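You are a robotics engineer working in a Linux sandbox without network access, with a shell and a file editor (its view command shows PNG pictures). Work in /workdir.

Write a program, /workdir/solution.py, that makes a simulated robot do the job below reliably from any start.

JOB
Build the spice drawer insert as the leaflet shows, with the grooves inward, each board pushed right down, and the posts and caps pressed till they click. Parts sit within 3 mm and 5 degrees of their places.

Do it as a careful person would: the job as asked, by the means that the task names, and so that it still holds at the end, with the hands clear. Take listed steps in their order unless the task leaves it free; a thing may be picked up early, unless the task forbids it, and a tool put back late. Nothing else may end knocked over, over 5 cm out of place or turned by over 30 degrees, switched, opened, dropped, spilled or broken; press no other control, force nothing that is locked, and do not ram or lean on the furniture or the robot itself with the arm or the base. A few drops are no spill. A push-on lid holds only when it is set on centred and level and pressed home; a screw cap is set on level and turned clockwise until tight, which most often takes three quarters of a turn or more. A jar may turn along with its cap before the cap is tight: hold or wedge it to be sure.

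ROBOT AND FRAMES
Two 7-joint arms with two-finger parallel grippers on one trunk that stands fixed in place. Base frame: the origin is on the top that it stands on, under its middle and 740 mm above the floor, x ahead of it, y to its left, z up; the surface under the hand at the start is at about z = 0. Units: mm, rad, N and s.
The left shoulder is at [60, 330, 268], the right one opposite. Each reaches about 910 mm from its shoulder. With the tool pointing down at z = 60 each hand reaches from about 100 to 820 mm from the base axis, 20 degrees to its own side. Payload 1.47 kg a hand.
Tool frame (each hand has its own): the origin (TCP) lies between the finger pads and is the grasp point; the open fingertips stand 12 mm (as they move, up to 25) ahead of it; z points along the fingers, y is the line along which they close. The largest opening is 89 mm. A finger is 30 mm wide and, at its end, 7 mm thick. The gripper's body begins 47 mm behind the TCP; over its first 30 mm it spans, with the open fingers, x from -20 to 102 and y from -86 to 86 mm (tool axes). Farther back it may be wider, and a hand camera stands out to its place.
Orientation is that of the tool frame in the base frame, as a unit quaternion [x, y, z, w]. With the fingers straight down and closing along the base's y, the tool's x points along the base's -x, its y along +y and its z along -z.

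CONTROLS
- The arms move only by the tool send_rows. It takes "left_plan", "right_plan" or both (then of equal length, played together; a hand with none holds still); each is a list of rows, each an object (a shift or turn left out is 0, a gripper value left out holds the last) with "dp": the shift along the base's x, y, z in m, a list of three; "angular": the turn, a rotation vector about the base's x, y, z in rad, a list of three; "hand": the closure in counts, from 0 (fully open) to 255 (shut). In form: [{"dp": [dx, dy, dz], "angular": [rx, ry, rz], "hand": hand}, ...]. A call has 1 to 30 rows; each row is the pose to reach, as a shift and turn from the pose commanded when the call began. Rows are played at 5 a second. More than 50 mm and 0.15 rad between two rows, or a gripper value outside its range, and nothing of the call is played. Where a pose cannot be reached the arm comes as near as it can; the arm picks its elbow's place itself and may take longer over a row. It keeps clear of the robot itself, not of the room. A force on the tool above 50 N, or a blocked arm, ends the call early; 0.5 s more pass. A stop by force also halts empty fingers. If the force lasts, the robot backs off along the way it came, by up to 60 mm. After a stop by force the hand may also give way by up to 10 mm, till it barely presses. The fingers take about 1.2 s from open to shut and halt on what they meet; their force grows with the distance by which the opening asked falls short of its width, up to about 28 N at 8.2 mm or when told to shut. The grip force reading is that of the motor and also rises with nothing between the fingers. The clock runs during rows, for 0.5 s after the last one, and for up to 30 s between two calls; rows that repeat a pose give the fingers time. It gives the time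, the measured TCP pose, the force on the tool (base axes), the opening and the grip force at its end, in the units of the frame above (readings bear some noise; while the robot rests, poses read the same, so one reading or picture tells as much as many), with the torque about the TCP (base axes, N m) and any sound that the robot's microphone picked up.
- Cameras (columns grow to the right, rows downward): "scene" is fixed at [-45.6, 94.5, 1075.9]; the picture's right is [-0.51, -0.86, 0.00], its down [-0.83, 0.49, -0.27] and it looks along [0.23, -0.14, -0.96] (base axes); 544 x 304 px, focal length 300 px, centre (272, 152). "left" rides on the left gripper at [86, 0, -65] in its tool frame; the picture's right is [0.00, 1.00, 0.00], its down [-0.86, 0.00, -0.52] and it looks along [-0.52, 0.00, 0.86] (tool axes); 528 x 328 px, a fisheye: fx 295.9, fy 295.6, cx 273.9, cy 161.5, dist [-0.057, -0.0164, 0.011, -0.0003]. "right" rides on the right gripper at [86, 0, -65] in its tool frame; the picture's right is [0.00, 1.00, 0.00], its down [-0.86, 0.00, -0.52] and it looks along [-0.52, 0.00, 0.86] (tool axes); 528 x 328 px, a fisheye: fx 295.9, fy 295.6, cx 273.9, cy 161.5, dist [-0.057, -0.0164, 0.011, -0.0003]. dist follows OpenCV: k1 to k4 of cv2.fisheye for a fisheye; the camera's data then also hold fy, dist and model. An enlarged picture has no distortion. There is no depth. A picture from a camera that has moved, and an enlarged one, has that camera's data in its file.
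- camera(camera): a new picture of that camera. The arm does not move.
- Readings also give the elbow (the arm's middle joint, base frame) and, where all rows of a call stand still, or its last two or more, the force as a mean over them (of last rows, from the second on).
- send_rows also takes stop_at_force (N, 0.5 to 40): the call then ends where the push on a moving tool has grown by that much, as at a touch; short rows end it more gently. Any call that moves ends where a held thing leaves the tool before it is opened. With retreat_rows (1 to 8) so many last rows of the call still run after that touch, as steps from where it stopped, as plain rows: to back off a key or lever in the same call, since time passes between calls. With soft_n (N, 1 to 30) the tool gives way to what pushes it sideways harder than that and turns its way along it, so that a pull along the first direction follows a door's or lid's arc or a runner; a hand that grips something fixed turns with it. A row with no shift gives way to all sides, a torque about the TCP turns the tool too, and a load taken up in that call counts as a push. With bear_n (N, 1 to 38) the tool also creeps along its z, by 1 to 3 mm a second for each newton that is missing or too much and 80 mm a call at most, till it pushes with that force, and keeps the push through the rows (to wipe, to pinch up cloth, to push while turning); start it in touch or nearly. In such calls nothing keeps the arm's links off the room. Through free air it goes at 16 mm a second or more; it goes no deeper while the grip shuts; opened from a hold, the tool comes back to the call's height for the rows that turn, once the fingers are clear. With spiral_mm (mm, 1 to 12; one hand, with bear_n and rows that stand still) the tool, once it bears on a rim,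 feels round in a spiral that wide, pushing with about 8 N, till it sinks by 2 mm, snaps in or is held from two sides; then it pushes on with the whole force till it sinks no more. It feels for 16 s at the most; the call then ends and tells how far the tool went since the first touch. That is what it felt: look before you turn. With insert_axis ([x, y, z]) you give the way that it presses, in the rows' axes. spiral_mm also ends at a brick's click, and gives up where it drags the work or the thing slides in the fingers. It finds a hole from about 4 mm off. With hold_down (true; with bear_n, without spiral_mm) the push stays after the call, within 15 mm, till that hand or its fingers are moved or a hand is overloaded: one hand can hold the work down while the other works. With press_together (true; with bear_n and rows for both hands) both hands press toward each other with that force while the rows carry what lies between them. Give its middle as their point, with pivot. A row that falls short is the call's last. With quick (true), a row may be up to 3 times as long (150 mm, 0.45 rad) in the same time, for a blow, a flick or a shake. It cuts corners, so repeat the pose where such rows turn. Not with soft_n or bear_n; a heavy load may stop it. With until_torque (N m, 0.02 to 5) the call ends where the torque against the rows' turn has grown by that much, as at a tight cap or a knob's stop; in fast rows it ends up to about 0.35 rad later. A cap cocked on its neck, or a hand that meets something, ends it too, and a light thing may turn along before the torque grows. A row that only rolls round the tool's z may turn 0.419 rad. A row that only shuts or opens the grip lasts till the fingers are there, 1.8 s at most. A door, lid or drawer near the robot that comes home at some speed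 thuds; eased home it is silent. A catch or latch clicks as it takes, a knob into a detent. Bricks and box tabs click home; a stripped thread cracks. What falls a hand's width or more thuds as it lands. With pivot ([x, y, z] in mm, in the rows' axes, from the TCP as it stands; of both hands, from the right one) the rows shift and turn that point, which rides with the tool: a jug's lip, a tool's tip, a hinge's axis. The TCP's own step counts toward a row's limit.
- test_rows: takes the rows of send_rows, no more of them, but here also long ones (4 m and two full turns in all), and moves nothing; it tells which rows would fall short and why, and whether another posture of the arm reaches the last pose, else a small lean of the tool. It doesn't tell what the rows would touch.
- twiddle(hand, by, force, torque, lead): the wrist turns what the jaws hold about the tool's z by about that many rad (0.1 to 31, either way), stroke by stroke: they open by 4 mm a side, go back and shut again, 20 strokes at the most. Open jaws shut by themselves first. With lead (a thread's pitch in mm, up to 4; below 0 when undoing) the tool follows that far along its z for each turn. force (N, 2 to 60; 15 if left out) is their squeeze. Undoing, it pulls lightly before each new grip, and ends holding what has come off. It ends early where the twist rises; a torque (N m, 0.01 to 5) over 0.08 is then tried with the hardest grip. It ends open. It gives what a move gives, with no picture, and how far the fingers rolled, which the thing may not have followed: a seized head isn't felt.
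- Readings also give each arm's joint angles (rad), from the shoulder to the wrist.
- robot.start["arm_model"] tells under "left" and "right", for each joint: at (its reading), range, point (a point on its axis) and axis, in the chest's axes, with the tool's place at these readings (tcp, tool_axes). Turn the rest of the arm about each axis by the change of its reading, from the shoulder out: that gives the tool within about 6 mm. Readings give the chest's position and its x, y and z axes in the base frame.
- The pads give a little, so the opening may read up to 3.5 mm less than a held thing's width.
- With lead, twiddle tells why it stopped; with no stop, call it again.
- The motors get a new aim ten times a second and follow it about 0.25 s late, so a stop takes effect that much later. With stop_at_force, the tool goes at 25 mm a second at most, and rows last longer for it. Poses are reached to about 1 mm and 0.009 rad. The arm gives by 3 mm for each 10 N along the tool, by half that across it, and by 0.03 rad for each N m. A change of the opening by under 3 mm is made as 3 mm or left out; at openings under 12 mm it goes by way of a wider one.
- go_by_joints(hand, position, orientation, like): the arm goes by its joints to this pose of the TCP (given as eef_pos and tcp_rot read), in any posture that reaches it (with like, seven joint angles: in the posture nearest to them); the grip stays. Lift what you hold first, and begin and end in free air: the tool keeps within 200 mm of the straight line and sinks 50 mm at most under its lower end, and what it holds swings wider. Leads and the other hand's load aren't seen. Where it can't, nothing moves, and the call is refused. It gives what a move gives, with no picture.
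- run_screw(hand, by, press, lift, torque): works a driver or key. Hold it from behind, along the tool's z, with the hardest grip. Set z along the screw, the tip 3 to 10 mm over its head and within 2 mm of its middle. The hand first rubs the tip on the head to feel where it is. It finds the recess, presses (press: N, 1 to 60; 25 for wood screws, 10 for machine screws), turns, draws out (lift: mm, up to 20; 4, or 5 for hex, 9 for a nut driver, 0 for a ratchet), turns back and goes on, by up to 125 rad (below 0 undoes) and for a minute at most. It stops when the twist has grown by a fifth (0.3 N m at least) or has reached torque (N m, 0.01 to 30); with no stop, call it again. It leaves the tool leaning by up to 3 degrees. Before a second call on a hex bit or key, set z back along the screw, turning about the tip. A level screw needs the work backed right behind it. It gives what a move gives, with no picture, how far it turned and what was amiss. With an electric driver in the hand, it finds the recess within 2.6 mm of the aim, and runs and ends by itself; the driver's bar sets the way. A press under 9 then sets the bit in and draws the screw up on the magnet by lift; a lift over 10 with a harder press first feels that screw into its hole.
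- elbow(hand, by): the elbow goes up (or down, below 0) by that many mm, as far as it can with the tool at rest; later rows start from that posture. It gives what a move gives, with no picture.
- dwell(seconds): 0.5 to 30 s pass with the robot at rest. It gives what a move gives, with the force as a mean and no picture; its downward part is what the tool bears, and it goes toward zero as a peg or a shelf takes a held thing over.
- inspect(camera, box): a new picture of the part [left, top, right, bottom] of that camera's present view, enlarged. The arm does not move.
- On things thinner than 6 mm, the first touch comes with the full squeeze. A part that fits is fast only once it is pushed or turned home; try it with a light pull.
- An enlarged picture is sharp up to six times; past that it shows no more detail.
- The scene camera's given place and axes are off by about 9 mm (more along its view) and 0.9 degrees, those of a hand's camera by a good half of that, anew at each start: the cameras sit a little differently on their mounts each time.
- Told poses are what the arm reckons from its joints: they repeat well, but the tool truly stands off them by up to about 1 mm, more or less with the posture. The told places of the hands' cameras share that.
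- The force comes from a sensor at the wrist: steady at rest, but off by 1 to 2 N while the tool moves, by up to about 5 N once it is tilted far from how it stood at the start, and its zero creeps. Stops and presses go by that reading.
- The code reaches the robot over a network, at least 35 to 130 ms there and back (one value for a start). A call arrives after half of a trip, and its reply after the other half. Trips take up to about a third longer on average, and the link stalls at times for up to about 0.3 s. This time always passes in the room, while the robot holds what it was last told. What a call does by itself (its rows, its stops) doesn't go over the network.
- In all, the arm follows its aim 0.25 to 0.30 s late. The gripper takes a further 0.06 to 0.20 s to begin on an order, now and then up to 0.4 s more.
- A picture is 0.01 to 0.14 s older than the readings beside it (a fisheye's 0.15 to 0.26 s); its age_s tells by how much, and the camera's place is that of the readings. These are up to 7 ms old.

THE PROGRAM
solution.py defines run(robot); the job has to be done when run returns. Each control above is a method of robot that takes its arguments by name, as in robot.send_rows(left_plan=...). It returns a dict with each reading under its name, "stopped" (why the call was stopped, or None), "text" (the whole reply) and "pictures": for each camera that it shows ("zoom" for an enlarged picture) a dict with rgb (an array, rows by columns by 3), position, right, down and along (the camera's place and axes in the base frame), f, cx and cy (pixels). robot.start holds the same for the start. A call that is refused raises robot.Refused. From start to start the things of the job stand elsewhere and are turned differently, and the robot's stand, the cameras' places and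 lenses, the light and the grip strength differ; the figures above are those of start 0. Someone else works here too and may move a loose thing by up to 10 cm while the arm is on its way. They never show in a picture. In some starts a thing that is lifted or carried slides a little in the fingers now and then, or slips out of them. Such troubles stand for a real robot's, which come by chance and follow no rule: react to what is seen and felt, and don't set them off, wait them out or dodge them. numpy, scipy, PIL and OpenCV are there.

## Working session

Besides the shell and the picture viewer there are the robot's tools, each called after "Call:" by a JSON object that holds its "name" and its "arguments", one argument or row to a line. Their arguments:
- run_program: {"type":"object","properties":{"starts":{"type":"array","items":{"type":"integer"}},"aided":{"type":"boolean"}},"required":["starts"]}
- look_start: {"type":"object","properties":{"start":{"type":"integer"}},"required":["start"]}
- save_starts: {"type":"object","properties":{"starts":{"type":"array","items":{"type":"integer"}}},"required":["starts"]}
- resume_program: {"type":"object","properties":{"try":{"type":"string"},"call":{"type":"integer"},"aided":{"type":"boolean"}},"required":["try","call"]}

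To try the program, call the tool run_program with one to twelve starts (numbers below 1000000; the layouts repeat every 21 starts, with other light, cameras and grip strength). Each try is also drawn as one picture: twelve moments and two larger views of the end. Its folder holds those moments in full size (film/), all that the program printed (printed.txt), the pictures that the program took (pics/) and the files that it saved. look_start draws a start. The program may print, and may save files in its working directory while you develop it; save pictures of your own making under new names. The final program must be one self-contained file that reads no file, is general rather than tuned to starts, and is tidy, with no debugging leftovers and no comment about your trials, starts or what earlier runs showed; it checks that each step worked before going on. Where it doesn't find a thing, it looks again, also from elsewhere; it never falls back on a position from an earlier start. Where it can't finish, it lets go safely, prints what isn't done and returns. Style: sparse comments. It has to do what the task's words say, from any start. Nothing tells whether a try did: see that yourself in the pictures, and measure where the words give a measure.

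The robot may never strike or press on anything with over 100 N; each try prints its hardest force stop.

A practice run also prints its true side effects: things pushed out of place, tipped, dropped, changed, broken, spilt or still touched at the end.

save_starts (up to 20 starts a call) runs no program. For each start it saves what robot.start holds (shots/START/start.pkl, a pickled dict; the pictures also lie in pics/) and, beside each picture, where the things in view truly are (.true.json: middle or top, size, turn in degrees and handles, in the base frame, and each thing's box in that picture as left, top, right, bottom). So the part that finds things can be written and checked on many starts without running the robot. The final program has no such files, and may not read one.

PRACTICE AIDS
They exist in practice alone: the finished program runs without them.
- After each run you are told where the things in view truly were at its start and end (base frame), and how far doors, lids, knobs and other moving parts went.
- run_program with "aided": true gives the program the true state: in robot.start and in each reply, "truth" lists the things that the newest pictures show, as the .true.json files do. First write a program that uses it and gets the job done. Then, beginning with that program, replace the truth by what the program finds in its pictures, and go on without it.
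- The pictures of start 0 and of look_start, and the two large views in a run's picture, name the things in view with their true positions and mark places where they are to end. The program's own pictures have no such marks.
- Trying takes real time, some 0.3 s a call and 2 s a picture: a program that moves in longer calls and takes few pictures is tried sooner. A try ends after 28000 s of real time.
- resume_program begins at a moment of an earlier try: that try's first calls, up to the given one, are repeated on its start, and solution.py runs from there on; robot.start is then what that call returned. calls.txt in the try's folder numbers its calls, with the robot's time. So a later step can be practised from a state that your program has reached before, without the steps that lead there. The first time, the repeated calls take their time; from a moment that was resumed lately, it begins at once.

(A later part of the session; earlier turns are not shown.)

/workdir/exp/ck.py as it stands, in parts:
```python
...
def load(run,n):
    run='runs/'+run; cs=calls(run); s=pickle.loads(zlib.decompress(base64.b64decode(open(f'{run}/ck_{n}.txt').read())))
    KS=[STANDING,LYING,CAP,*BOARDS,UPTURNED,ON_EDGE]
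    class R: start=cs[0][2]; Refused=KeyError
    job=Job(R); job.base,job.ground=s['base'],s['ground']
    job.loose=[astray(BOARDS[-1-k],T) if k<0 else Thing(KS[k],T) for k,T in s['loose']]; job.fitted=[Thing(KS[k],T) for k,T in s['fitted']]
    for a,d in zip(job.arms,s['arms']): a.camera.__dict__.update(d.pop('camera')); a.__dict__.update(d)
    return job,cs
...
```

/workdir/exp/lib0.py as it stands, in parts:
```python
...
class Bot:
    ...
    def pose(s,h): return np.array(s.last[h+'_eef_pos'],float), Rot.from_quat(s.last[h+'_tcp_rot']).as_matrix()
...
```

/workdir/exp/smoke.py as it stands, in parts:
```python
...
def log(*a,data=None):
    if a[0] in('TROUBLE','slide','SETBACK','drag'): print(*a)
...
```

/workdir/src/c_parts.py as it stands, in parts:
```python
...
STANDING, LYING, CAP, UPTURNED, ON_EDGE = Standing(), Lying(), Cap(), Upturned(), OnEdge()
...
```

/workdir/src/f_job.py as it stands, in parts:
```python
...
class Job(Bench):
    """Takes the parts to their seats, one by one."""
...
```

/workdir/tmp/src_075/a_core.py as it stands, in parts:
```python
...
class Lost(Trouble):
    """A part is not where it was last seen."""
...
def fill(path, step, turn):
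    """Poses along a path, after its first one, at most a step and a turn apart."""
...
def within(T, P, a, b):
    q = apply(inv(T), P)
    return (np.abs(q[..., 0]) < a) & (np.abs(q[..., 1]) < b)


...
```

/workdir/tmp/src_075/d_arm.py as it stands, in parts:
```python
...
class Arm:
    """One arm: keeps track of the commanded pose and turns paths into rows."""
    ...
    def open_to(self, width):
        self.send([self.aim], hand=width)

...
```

```bash
cd /workdir && sed -n 760,1000p src/f_job.py
```

```text
            giver.parked = False
        self.grasp(taker, thing, grasp, soft_n=4)
        giver.load = None
        giver.open_to(giver.width + 20)
        giver.follow([giver.aim @ frame((0, 0, -100))], 14)
        return taker

    def recover(self, thing):
        """Takes up a board that lies astray and sets it down upright, or at least flat in the open."""
        kind = thing.kind
        arm = self.pick(kind, self.lifted(thing))
        if kind.flat and kind.square and arm.width > kind.board.height - 5 and self.tried['hand over'] < 3:
            self.tried['hand over'] += 1
            arm = self.hand_over(arm)
        self.put_down(arm)

    def stand_post(self):
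        """Lifts a lying post and stands it on the base's cork, or lays it there if the hand cannot turn it up."""
        targets = [(k / 50, T @ LYING.upright, Thing(STANDING, T)) for k, T in enumerate(self.spots(STANDING, self.base, 36))]
        targets += [(20, T, Thing(LYING, T)) for T in self.spots(LYING, self.base, 12)]
        self.put_down(self.pick(LYING, targets), targets)

    def turn_cap(self, kind):
        """Lifts a cap that isn't the right way up and sets it down a quarter turn nearer to that."""
        cap = self.busy().pose if self.busy() else next(thing.pose for thing in self.loose if thing.kind is kind)
        targets = [(k / 24, T @ kind.tipped, Thing(RIGHTED[kind], T)) for k, T in enumerate(self.spots(RIGHTED[kind], cap, 120, False))]
        self.put_down(self.pick(kind, targets), targets)

    def level(self, arm):
        """Rests a board on a flat place, which levels it in the fingers, and lets go if it has slid far in them."""
        kind = arm.load.kind
        choice = self.hover(arm, [(k / 12, T, None) for k, T in enumerate(self.spots(kind, arm.pose, 72))],
                            inv(arm.load.pose), arm.width + 9, 45)
        self.lower(arm, moved(choice.tool, dz=-6), 7)
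        for _ in range(3):
            self.press(arm, 16, choice.tool[2, 3] - 12)
        if arm.force[2] < 9:
            raise Trouble('a board did not come to rest')
        held = arm.pose @ arm.load.pose
        T = flat(held[0, 3], held[1, 3], yaw_of(held), choice.part[2, 3])
        log('levelled', round(held[2, 3] - T[2, 3], 1))
        if abs(held[2, 3] - T[2, 3]) > 6:
            self.loose.append(Thing(kind, T, doubt=-5))
            return self.release(arm)
        arm.load = Thing(kind, inv(arm.pose) @ T)
        arm.rise(20)

    @contextlib.contextmanager
    def fitting(self, arm, thing):
        """Lists the thing as fitted once it has left the fingers; one that slips out may well have dropped into its seat."""
        try:
            yield
        finally:
            if not arm.load:
                self.fitted.append(thing)

    def fit_board(self, kind, seat):
        if self.busy() and self.busy().load.doubt:
            self.level(self.busy())
        arm = self.pick(kind, self.seats(kind, seat))
        thing = Thing(kind, self.bring(arm, self.seats(kind, seat), 95), doubt=1)
        goal = self.align(arm, thing.pose, 70)
        self.tried['entry'] += 1
        goal = Entry(arm, goal).run(1.2 * (self.tried['entry'] % 2 == 0))
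        with self.fitting(arm, thing):
            if not self.slide(arm, goal, (self.base @ thing.pose)[:3, :3]):
                raise Trouble(f'a {kind.name} stuck on its way down')
            self.press(arm, 14, goal[2, 3] - 4)
            thing.doubt = abs(arm.pose[2, 3] - goal[2, 3]) > 1.2 or arm.force[2] < 8
            self.release(arm)

    def fit_small(self, kind, seat):
        """Presses a post into its socket, or a cap onto its post."""
        arm = self.busy()
        if arm and arm.load.doubt:
            self.put_down(arm)
        for _ in range(4):
            if kind is STANDING and not any(thing and thing.kind is kind for thing in self.loose + [arm.load for arm in self.arms]):
                self.stand_post()
        arm = self.pick(kind, self.seats(kind, seat))
        thing = Thing(kind, self.bring(arm, self.seats(kind, seat), kind.rim + 45), doubt=3)
        with self.fitting(arm, thing):
            goal = self.align(arm, thing.pose, kind.rim + 4)
            if not self.sink(arm, kind, goal):
                raise Trouble(f'a {kind.name} did not go in')
            self.press(arm, 40, goal[2, 3] - kind.give)
            if not arm.clicked and arm.force[2] < 5:
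                raise Lost(f'a {kind.name} found no seat')
            self.release(arm)
            thing.doubt *= not arm.clicked

    def press_home(self, thing):
        """Presses a part that may not be home with the shut fingertips, which also feel whether it is there at all."""
        arm, kind, board = self.right, thing.kind, thing.kind in BOARDS
        goal = self.touch(arm, thing, apply(self.base @ thing.pose, [summit(kind)]), 0)
        seated = arm.pose[2, 3] < goal[2, 3] + 6 or not board and self.sink(arm, kind, goal)
        touched = arm.aim
        if seated:
            self.press(arm, 22 if board else 47, goal[2, 3] - 4)
        height, force = arm.pose[2, 3] - goal[2, 3], arm.force[2]
        log('home', kind.name, round(height, 1), force, arm.clicked)
        arm.follow([touched], 4)
        arm.rise(60)
        if not arm.clicked and (not seated or force < 6):
            self.tried['miss'] += 1
            if self.tried['miss'] % 2 == 0:
                self.fitted.remove(thing)
            raise Lost(f'a {kind.name} was not felt on its seat')
        if not arm.clicked and (height > 2.5 or force < (18 if board else 42)):
            raise Trouble(f'a {kind.name} is not home')
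        thing.doubt = 0 if arm.clicked else thing.doubt - 1

    def pushes(self, arm, wanted):
        """Fingertip poses beside the base, each with a shift that takes its corners away from the column, and where it then lies.

        A push that passes its middle also turns it, as friction has it.
        """
        relief, found = Relief(self.ground, [b for thing in self.loose for b in thing.boxes()]), []
        rim = skin([box((-150, -110, 6), (150, 110, 6))], 5)
        rim = rim[~within(np.eye(4), rim, 149, 109)]

        def room(T):
            return min(norm(apply(T, np.c_[SOCKETS, np.zeros(4)])[:, :2] - arm.shoulder[:2]).min(), 150)

        def clear(T):
            return (relief.depth(apply(T, rim), 6) < 0 and relief.depth(apply(T, rim * (1, 1, 2)), 12) < 0
                    and all(relief.depth(apply(blend(self.base, T, t), rim), 2) < 0 for t in (0.5, 0.75)))

        log('room', round(room(self.base)))
        sides = ((0, 150), (90, 110), (180, 150), (270, 110)) if room(self.base) < wanted else ()
        for (side, half), aside, slant, length in itertools.product(sides, range(-75, 76, 25), (0, 18, -18), range(9, 45, 5)):
            spot, way = self.base @ flat(0, 0, side) @ flat(half, aside), -rot('z', slant)[:, 0]
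            turn = np.degrees(length * (half * way[1] - aside * way[0]) / (160 ** 2 + half ** 2 + aside ** 2))
            after = spot @ flat(*(length * way[:2]), turn) @ inv(spot) @ self.base
            gain, shift = room(after) - room(self.base) - length / 10, (length + 10) * spot[:3, :3] @ way
            for yaw, lean in itertools.product((90, -90), TIP_LEANS) if gain > 6 and clear(after) else ():
                T = spot @ tips_at((7, 0, 3 - BASE_TOP) - 10 * way, yaw, lean)
                cost = abs(lean) / 10 + abs(slant) / 18 + abs(turn) / 2 - gain / 3 + relief.crowding(arm.points(T, 0) + shift)
                found.append((cost, T, (shift, after)))
        return [(c.cost, c.tool, c.tag) for c in self.ranked(arm, self.relief(), found, np.eye(4), 0)]

    def make_room(self, arm):
        """Pushes the base a little with the shut fingertips where a corner lies too close to the arm's column."""
        for wanted in (125, 122, 116):
            self.settled, pushes = self.base, self.pushes(arm, wanted)
            if not pushes:
                break
            _, T, _, (shift, after) = self.hover(arm, pushes, np.eye(4), 0, 30, 0)
            arm.shut()
            if self.lower(arm, moved(T, dz=2), 4) < 2:
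                arm.follow([moved(arm.aim, *shift)], 5, stop_at_force=15)
                log('pushed', shift, gap(T, arm.pose)[0], arm.force)
                self.base = blend(self.base, after, norm(gap(T, arm.pose)[0]) / norm(shift))
            arm.follow([moved(arm.aim, *(-4 * shift / norm(shift)))])
            arm.rise(40)
            self.find_base(self.overlook(arm, 0))
        self.settled = self.base

    def withdraw(self):
        """Lifts the hands out of whatever they were doing, the empty one first."""
        for arm in sorted(self.arms, key=lambda arm: arm.load is not None):
            if not arm.parked:
                if not arm.load:
                    arm.open_to(min(arm.width + 10, OPEN))
                arm.rise(np.clip((170 if arm.load else 330) - arm.aim[2, 3], 5, 90))

    def persist(self, action):
        """Does the action, and after a setback looks round as need be and does it again."""
        lost, searches = False, 0
        for k, turn in enumerate(TURNS):
            try:
                if k:
                    self.withdraw()
                if lost or k % 3 == 0 < k and self.ready:
                    self.take_stock(turn)
                if k % 4 == 0 < k and self.busy():
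                    self.put_down(self.busy())
                return action(turn)
            except Trouble as why:
                print('setback:', why)
                log('SETBACK', why)
                trouble, lost = why, isinstance(why, Lost) and self.ready
                searches += isinstance(why, Stuck)
                if searches > 4:
                    break
                if not isinstance(why, Stuck):
                    places = [arm.pose[:2, 3] for arm in self.arms if not arm.parked]
                    self.trail = places + [p for p in self.trail[:3] if all(norm(p - q) > 50 for q in places)]
        raise trouble

    def step(self):
        if self.fitted and self.fitted[-1].doubt:
            return self.press_home(self.fitted[-1])
        for thing in [self.busy().load] if self.busy() else self.loose[:]:
            if isinstance(thing.kind, Fallen):
                with contextlib.suppress(Stuck):
                    return self.recover(thing)
            if thing.kind in RIGHTED:
                return self.turn_cap(thing.kind)
        if not self.busy() and not near(self.base, self.settled, 15, 5):
            self.make_room(self.right)
        kind, seat = STEPS[len(self.fitted)]
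        (self.fit_board if kind in BOARDS else self.fit_small)(kind, seat)
        self.tried.clear()

    def undone(self):
        return STEPS[sum(not thing.doubt for thing in self.fitted):]

    def build(self):
        if not self.ready:
            self.wake()
            self.persist(self.get_to_know)
        self.ready = True
        for _ in range(4 * len(STEPS)):
            if self.undone():
                self.persist(lambda _: self.step())

    def finish(self):
        """Sets down what is still held, takes the hands away and says what is left to do."""
        for action in (self.withdraw, lambda: self.busy() and self.put_down(self.busy()),
                       lambda: self.park(self.left), lambda: self.park(self.right)):
            with contextlib.suppress(Trouble):
                action()
        left = collections.Counter(kind.name for kind, _ in self.undone())
        print('not fitted: ' + ', '.join(f'{n} x {name}' for name, n in left.items()) if left else 'the insert is built')


def run(robot):
    job = Job(robot)
    try:
        job.build()
    except Trouble as why:
        print('gave up:', why)
        log('TROUBLE', why)
    job.finish()
```

```bash
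cd /workdir && cat src/d_arm.py src/e_room.py
```

```text
# ---------------------------------------------------------------- arms

class Arm:
    """One arm: keeps track of the commanded pose and turns paths into rows."""

    def __init__(self, robot, name):
        self.robot, self.name = robot, name
        self.side = 1 if name == 'left' else -1
        self.shoulder = np.add(robot.start['chest position'], robot.start['arm_model'][name]['point'][0])
        self.camera = Camera()
        self.offset, self.looks = np.zeros(6), 0
        self.load, self.parked, self.clicked = None, False, False
        self.read(robot.start)
        self.aim = self.pose

    def read(self, reply):
        key = self.name + '_'
        self.reading = frame(reply[key + 'eef_pos'], Rotation.from_quat(reply[key + 'tcp_rot']).as_matrix())
        self.pose = nudged(self.reading, self.offset)
        self.force = np.array(reply[key + 'ft_force'], float)
        self.torque = np.array(reply[key + 'wrist_torque'], float)
        self.width = float(reply[key + 'grip_width'])
        self.joints = np.array(reply[key + 'joint angles'], float)
        self.elbow = np.array(reply[key + 'elbow'], float)
        snap, pop = (reply['text'].partition('heard')[2].rfind(sound) for sound in ('snap', 'pop'))
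        self.clicked = self.clicked if snap == pop else snap > pop
        self.resting = False

    def rows(self, poses, hand=None):
        rows = []
        for T in poses:
            d, w = gap(self.aim, T)
            rows.append({'dp': (d / 1000).tolist(), 'angular': w.tolist()})
            if hand is not None:
                rows[-1]['hand'] = round(float(np.clip((88.7 - hand) / 0.3495, 0, 255)))
        return {self.name + '_plan': rows}

    def send(self, poses, hand=None, **options):
        """Plays one call; returns whether it ended at a touch that was asked for."""
        try:
            reply = self.robot.send_rows(**self.rows(poses, hand), **options)
        except self.robot.Refused as why:
            raise Trouble(f'a move was refused: {why}') from None
        self.read(reply)
        stop = reply['stopped'] or ''
        short = 'out of reach' in reply['text']
        self.aim = self.pose if stop or short or 'soft_n' in options else poses[-1]
        if self.load and ('left the tool' in stop or self.width < self.load.kind.width / 3):
            name, self.load = self.load.kind.name, None
            raise Lost(f'a {name} slipped out of the fingers')
        if 'left the tool' in stop:
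            return self.follow(poses[-1:], 14, hand=hand)
        if short:
            raise Short(f'the {self.name} arm fell short')
        if stop and 'as much as was asked' not in stop:
            raise Trouble(stop)
        return bool(stop)

    def follow(self, path, step=36.0, turn=0.14, hand=None, **options):
        """Moves along straight lines through the poses; True where a touch ended it."""
        poses = fill([self.aim] + list(path), step, turn) or [self.aim]
        for chunk in np.array_split(np.arange(len(poses)), -(-len(poses) // 22)):
            if self.send([poses[k] for k in chunk], hand, **options):
                return True
        d, w = gap(self.aim, self.pose)
        if norm(self.force) < 3:
            self.aim = blend(self.aim, self.pose, 1.0 if norm(d) > 2.5 or norm(w) > 0.02 else 0.25)
        return False

    def reaches(self, path, hand=None):
        """True if the arm can follow the path, False if it cannot take its last pose at all, else None."""
        try:
            text = self.robot.test_rows(**self.rows(path, hand))['text']
        except self.robot.Refused:
            return None
        return True if 'every row is in reach' in text else False if 'no clear posture' in text else None

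    def points(self, T, opening):
        """Points on the hand and on the ring where the forearm may end: on the shoulder's side, unless the tool leans far."""
        inward = np.cross(np.cross((0, 0, 1), apply(T, (0, 0, -247)) - self.shoulder), T[:3, 2]) @ T[:3, :3]
        ring = RING[(RING[:, :2] @ inward[:2] > -10 * norm(inward)) | (RING @ T[2, :3] < 247 * -T[2, 2] - 75)]
        return apply(T, np.r_[hand_points(round(opening)), ring])

    def rise(self, height):
        with contextlib.suppress(Short):
            self.follow([moved(self.aim, dz=height)], 14)

    def open_to(self, width):
        self.send([self.aim], hand=width)

    def shut(self, **options):
        self.send([self.aim] * (8 if options else 1), hand=-1, **options)

    def jump(self, T, like):
        """Goes by the joints to a pose in free air, in the posture nearest to the given one."""
        try:
            reply = self.robot.go_by_joints(hand=self.name, position=T[:3, 3].tolist(), like=list(like),
                                            orientation=Rotation.from_matrix(T[:3, :3]).as_quat().tolist())
        except self.robot.Refused:
            return False
        self.read(reply)
        self.aim = self.pose
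        return not reply['stopped']

    def rest(self):
        if not self.resting:
            self.read(self.robot.dwell(seconds=0.5))
            self.resting = True

    def look(self):
        """A picture at rest; it also ties the arm's readings to the frame in which the cameras are told."""
        self.rest()
        view = View(self.robot.camera(camera=self.name)['pictures'][self.name], self.camera, self.width)
        self.looks += 1
        change = (np.concatenate(gap(self.reading, view.tool)) - self.offset) / min(self.looks, 6)
        self.offset = self.offset + change
        self.pose, self.aim = view.tool, nudged(self.aim, change)
        return view

    def zoom(self, view, P, margin=8):
        """An enlarged picture of the part of the view that holds the points, or None."""
        uv = view.px(P)
        uv = uv[view.inside(uv, -margin)]
        if not len(uv):
            return None
        half = min(max(np.ptp(uv, axis=0).max() / 2 + margin, 36), 160)
        mid = np.clip((uv.min(0) + uv.max(0)) / 2, half, view.size - 1 - half)
        reply = self.robot.inspect(camera=self.name, box=[int(v) for v in (*(mid - half), *(mid + half))])
        return View(reply['pictures']['zoom'], self.camera, self.width)

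    def bearing(self, T):
        """How far the wrist is turned from where the camera faces the shoulder, which is the end of its range."""
        x, y = T[:2, 3] - self.shoulder[:2]
        return (wrist_angles(T)[0] - np.degrees(np.arctan2(y, x))) % 360

    def swing(self, A, B, delay=0.0):
        """Poses from A to B that keep off the arm's column and turn the wrist the way that its range allows.

        The delay is the share of the way, at each end, on which the tool doesn't turn.
        """
        angles, turn = wrist_angles(A), wrist_angles(B) - wrist_angles(A)
        (x0, y0), (x1, y1) = A[:2, 3] - self.shoulder[:2], B[:2, 3] - self.shoulder[:2]
        turn[0] = self.bearing(B) - self.bearing(A) + wrap(np.degrees(np.arctan2(y1, x1) - np.arctan2(y0, x0)))
        n = int(max(np.abs(turn).max() / 7 / (1 - 2 * delay), norm(B[:3, 3] - A[:3, 3]) / 30)) + 1
        poses = []
        for t in np.arange(1, n) / n:
            s = np.clip((t - delay) / (1 - 2 * delay), 0, 1)
            T = frame(blend(A, B, t)[:3, 3], wrist(*(angles + s * turn)))
            poses.append(self.outward(T, min(250, self.radius(A) + 10 * n * t, self.radius(B) + 10 * n * (1 - t))))
        return [A] + poses + [B]

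    def radius(self, T):
        """How far the nearer of fingertips and wrist is from the column."""
        return norm(apply(T, ((0, 0, TIP), (0, 0, -247)))[:, :2] - self.shoulder[:2]).min()

    def outward(self, T, radius):
        out = apply(T, (0, 0, -100))[:2] - self.shoulder[:2]
        return moved(T, *(out / norm(out) * max(0, radius - self.radius(T))))

    def strain(self, T):
        """A cost for how awkward the pose is; infinite where it is plainly out of reach."""
        out = apply(T, (0, 0, -247)) - self.shoulder
        twisted = abs(self.bearing(T) - 180)
        if norm(out) > 725 or norm(out[:2]) < 130 or twisted > 168:
            return np.inf
        folded = max(0, 260 - norm(out[:2])) / 40 + max(0, 235 - norm(out)) / 8
        trapped = max(0, 190 - norm(out[:2] + (0, 2 * self.shoulder[1]))) / 1.5 * (out[2] < -30)
        return 0.5 * (twisted / 90) ** 3 + max(0, norm(out) - 620) / 25 + folded + trapped

    def wound(self):
        return bool((np.abs(self.joints[:5:2]) > (2.4, 1.75, 1.75)).any())

    def lift_elbow(self):
        if self.elbow[2] < 400:
            self.read(self.robot.elbow(hand=self.name, by=300))


# ---------------------------------------------------------------- room to move

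ROOM = (-320, 960, -1000, 800)
POLE, WALL, TALL, RACK = (-15, 0), -790.0, 900.0, 20.0
NECK = [box((-55, -40, 0), (25, 40, 85)), box((-60, -35, 85), (74, 35, 115)), box((-160, -25, 100), (0, 25, 900))]
MARGINS = (2, 6, 12)


def floor_map(views, kind, P):
    """The highest value that any of the views shows at each point, and which points show at all."""
    values = np.array([np.where(view.shows(P, 3), view.sample(view[kind], view.px(P)), -1) for view in views]).max(0)
    return np.maximum(values, 0).astype(np.float32), values >= 0


def spot_leaflet(views, base):
    """The frame in the middle of the foot of the leaflet's stand, with x pointing behind it, or None."""
    T = None
    for res, yaws in ((6.0, np.arange(-60, 61, 4)), (3.0, np.arange(-3, 3.5, 0.75))):
        P = grid((0, 800, -800, 440) if T is None else around(T, 260), res, 2.0)
        table, seen = floor_map(views, 'table', P)
        seen &= ~within(base, P, 156, 116) & (np.abs(P[..., 0] - 300) < 350)
        cores = [rect(res, 70, res, y) for y in (-140, 0, 140)] + [rect(25, 200, 25)]
        rims = [rect(1.5 * res, 210, -1.5 * res)] + [rect(20, res, 20, s * (210 + res)) for s in (1, -1)]
        found = match(1 - table, seen, P, cores, rims, yaws + (0 if T is None else yaw_of(T)), 50)
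        if not found:
            return T
        T = found[0][1]
    return T


def spot_racks(views, base):
    """A map of the room: above 0 where the views show a rack or a board in it, 0 where they show neither, else below 0."""
    P = grid(TABLE, 4.0, 5.0) + (1, 1, 0)
    table, seen = floor_map(views, 'table', P)
    racks = (table < 0.5) & (floor_map(views, 'wood', P)[0] > 0.5) & ~within(base, P, 156, 116)
    racks, seen = (cells.repeat(2, 0).repeat(2, 1).astype(np.uint8) for cells in (racks, seen))
    shown = np.full(grid(ROOM, 2.0, 0.0).shape[:2], -1.0)
    window = shown[(TABLE[2] - ROOM[2]) // 2:, (TABLE[0] - ROOM[0]) // 2:][:racks.shape[0], :racks.shape[1]]
    window += seen + cv2.morphologyEx(racks, cv2.MORPH_OPEN, np.ones((3, 3)))
    return shown


def ground_heights(arms, views=(), base=None):
    """Heights of the wall, the robot's feet and, as far as the views show them, the table's edge, the racks and the leaflet."""
    P = grid(ROOM, 2.0, 0.0)
    heights = np.zeros(P.shape[:2], np.float32)
    if views:
        Q = grid(TABLE, 4.0, 5.0) + (1, 1, 0)
        table, seen = floor_map(views, 'table', Q)
        heights[spot_racks(views, base) > 0] = RACK
        beyond = (table.sum(0) < 0.3 * seen.sum(0)) & (Q[0, :, 0] < 0)
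        heights[P[..., 0] < Q[0, beyond, 0].max(initial=TABLE[0])] = -1
        leaflet = spot_leaflet(views, base)
        if leaflet is not None:
            under = within(leaflet @ frame((97, 0, 0)), P, 99, 214)
            heights[under] = np.clip(12 + 1.75 * apply(inv(leaflet), P[under])[:, 0], 10, 268)
    for arm in arms:
        heights[norm(P[..., :2] - arm.shoulder[:2]) < 63] = 180
    heights[norm(P[..., :2] - POLE) < 52] = 90
    heights[(norm(P[..., :2] - POLE) < 24) | (P[..., 1] < WALL)] = TALL
    return heights


class Relief:
    """The heights of all that stands on the table, widened by each of the margins."""

    def __init__(self, ground, boxes):
        tops, level = np.zeros_like(ground), [np.abs(T[2, :3]).max() > 0.999 for T, _ in boxes]
        for P in sorted((skin([b], 1000) for b in itertools.compress(boxes, level)), key=lambda P: P[:, 2].max()):
            hull = cv2.convexHull(np.round(8 * (P[:, :2] - ROOM[::2])).astype(np.int32))
            cv2.fillConvexPoly(tops, hull, P[:, 2].max(), shift=4)
        for P in (skin([b], 1.4) for b, is_level in zip(boxes, level) if not is_level):
            np.maximum.at(tops, self.cells(P, tops), P[:, 2])
        heights = np.maximum(ground, tops)
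        self.maps = {m: cv2.dilate(heights, cv2.getStructuringElement(cv2.MORPH_ELLIPSE, (m + 1, m + 1))) for m in MARGINS}

    @staticmethod
    def cells(P, heights):
        return tuple(np.clip(np.round((P[:, 1::-1] - ROOM[2::-2]) / 2).astype(int), 0, np.array(heights.shape) - 1).T)

    def depths(self, P, margin):
        """How far each point would have to rise to be clear."""
        return self.maps[margin][self.cells(P, self.maps[margin])] - P[:, 2]

    def depth(self, P, margin):
        return float(self.depths(P, margin).max())

    def crowding(self, P):
        """A cost for how tight the place of the points is; infinite where they don't fit."""
        return next((cost for margin, cost in zip(MARGINS[::-1], (0, 0.5, 3)) if self.depth(P, margin) < -0.5), np.inf)

    def over(self, poses, points):
        """The poses, raised so that the points of each pass over all that lies between, or None."""
        depths = np.array([[self.depth(P, margin) for margin in (12, 2)] for P in points])
        depths[:2] *= depths[:2] < (np.inf, 300)
        z = [T[2, 3] for T in poses] + np.maximum(np.where(depths[:, 0] < 300, *depths.T) + 15, 0)
        z = np.maximum(z, np.maximum(np.r_[z[1:], 0], np.r_[0, z[:-1]]) - 10)
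        z = np.minimum(np.maximum.accumulate(z), np.maximum.accumulate(z[::-1])[::-1])
        return [at_height(T, height) for T, height in zip(poses, z)] + poses[-1:] if z.max() < 480 else None
```

```bash
cd /workdir && rm -f tmp/capset.pkl && df -h /workdir | tail -1 && cat > exp/x_capdrop.py <<'EOF'


# ---- harness: let caps go on their way
CD={'left':3,'armed':False,'job':None}
_follow=Arm.follow
def _follow2(arm,path,step=36.0,turn=0.14,hand=None,**o):
    job=CD['job']
    if CD['armed'] and arm.load and arm.load.kind is CAP and len(path)>2:
        CD['armed']=False
        poses=fill([arm.aim]+list(path),step,turn)
        ok=[k for k,T in enumerate(poses) if not within(job.base,T[:3,3],150+22,110+22)]
        if ok:
            k=int(RNG2.choice(ok)); CD['left']-=1
            _follow(arm,poses[:k+1],step,turn,hand,**o)
            arm.load=None
            arm.open_to(min(arm.width+12,88)); log('DROPPED cap',arm.pose[:3,3])
            raise Lost('a cap was let go')
    return _follow(arm,path,step,turn,hand,**o)
Arm.follow=_follow2
_bring=Job.bring
def _bring2(job,arm,targets,height):
    CD['armed']=arm.load.kind is CAP and CD['left']>0 and RNG2.random()<0.6
    try: return _bring(job,arm,targets,height)
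    finally: CD['armed']=False
Job.bring=_bring2
_init5=Job.__init__
def _init6(job,robot):
    global RNG2
    _init5(job,robot); CD['job']=job
    RNG2=np.random.default_rng(int(abs(job.left.pose[0,3]*1000+job.right.pose[1,3]*10)))
Job.__init__=_init6
EOF
./mk.sh exp/x_capdrop.py && timeout 280 python -u exp/smoke.py runs/024_start9 82 2>&1 | tail -3; grep -n "def within" -A6 src/a_core.py; grep -n "def fill" -A12 src/a_core.py
```

```text
/dev/vda        252G   14G   69G  17% /
2374 solution.py
ok 17 701 calls 12 s
147:def within(T, P, a, b):
148-    q = apply(inv(T), P)
149-    return (np.abs(q[..., 0]) < a) & (np.abs(q[..., 1]) < b)
150-
151-
152-def box(lo, hi):
153-    lo, hi = np.array(lo, float), np.array(hi, float)
97:def fill(path, step, turn):
98-    """Poses along a path, after its first one, at most a step and a turn apart."""
99-    poses = []
100-    for A, B in zip(path, path[1:]):
101-        d, w = gap(A, B)
102-        n = int(np.ceil(max(norm(d) / step, norm(w) / turn) - 1e-6))
103-        poses += [blend(A, B, k / n) for k in range(1, n + 1)]
104-    return poses
105-
106-
107-def thinned(path, n):
108-    return [path[k] for k in np.unique(np.linspace(0, len(path) - 1, n).round().astype(int))]
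109-
```

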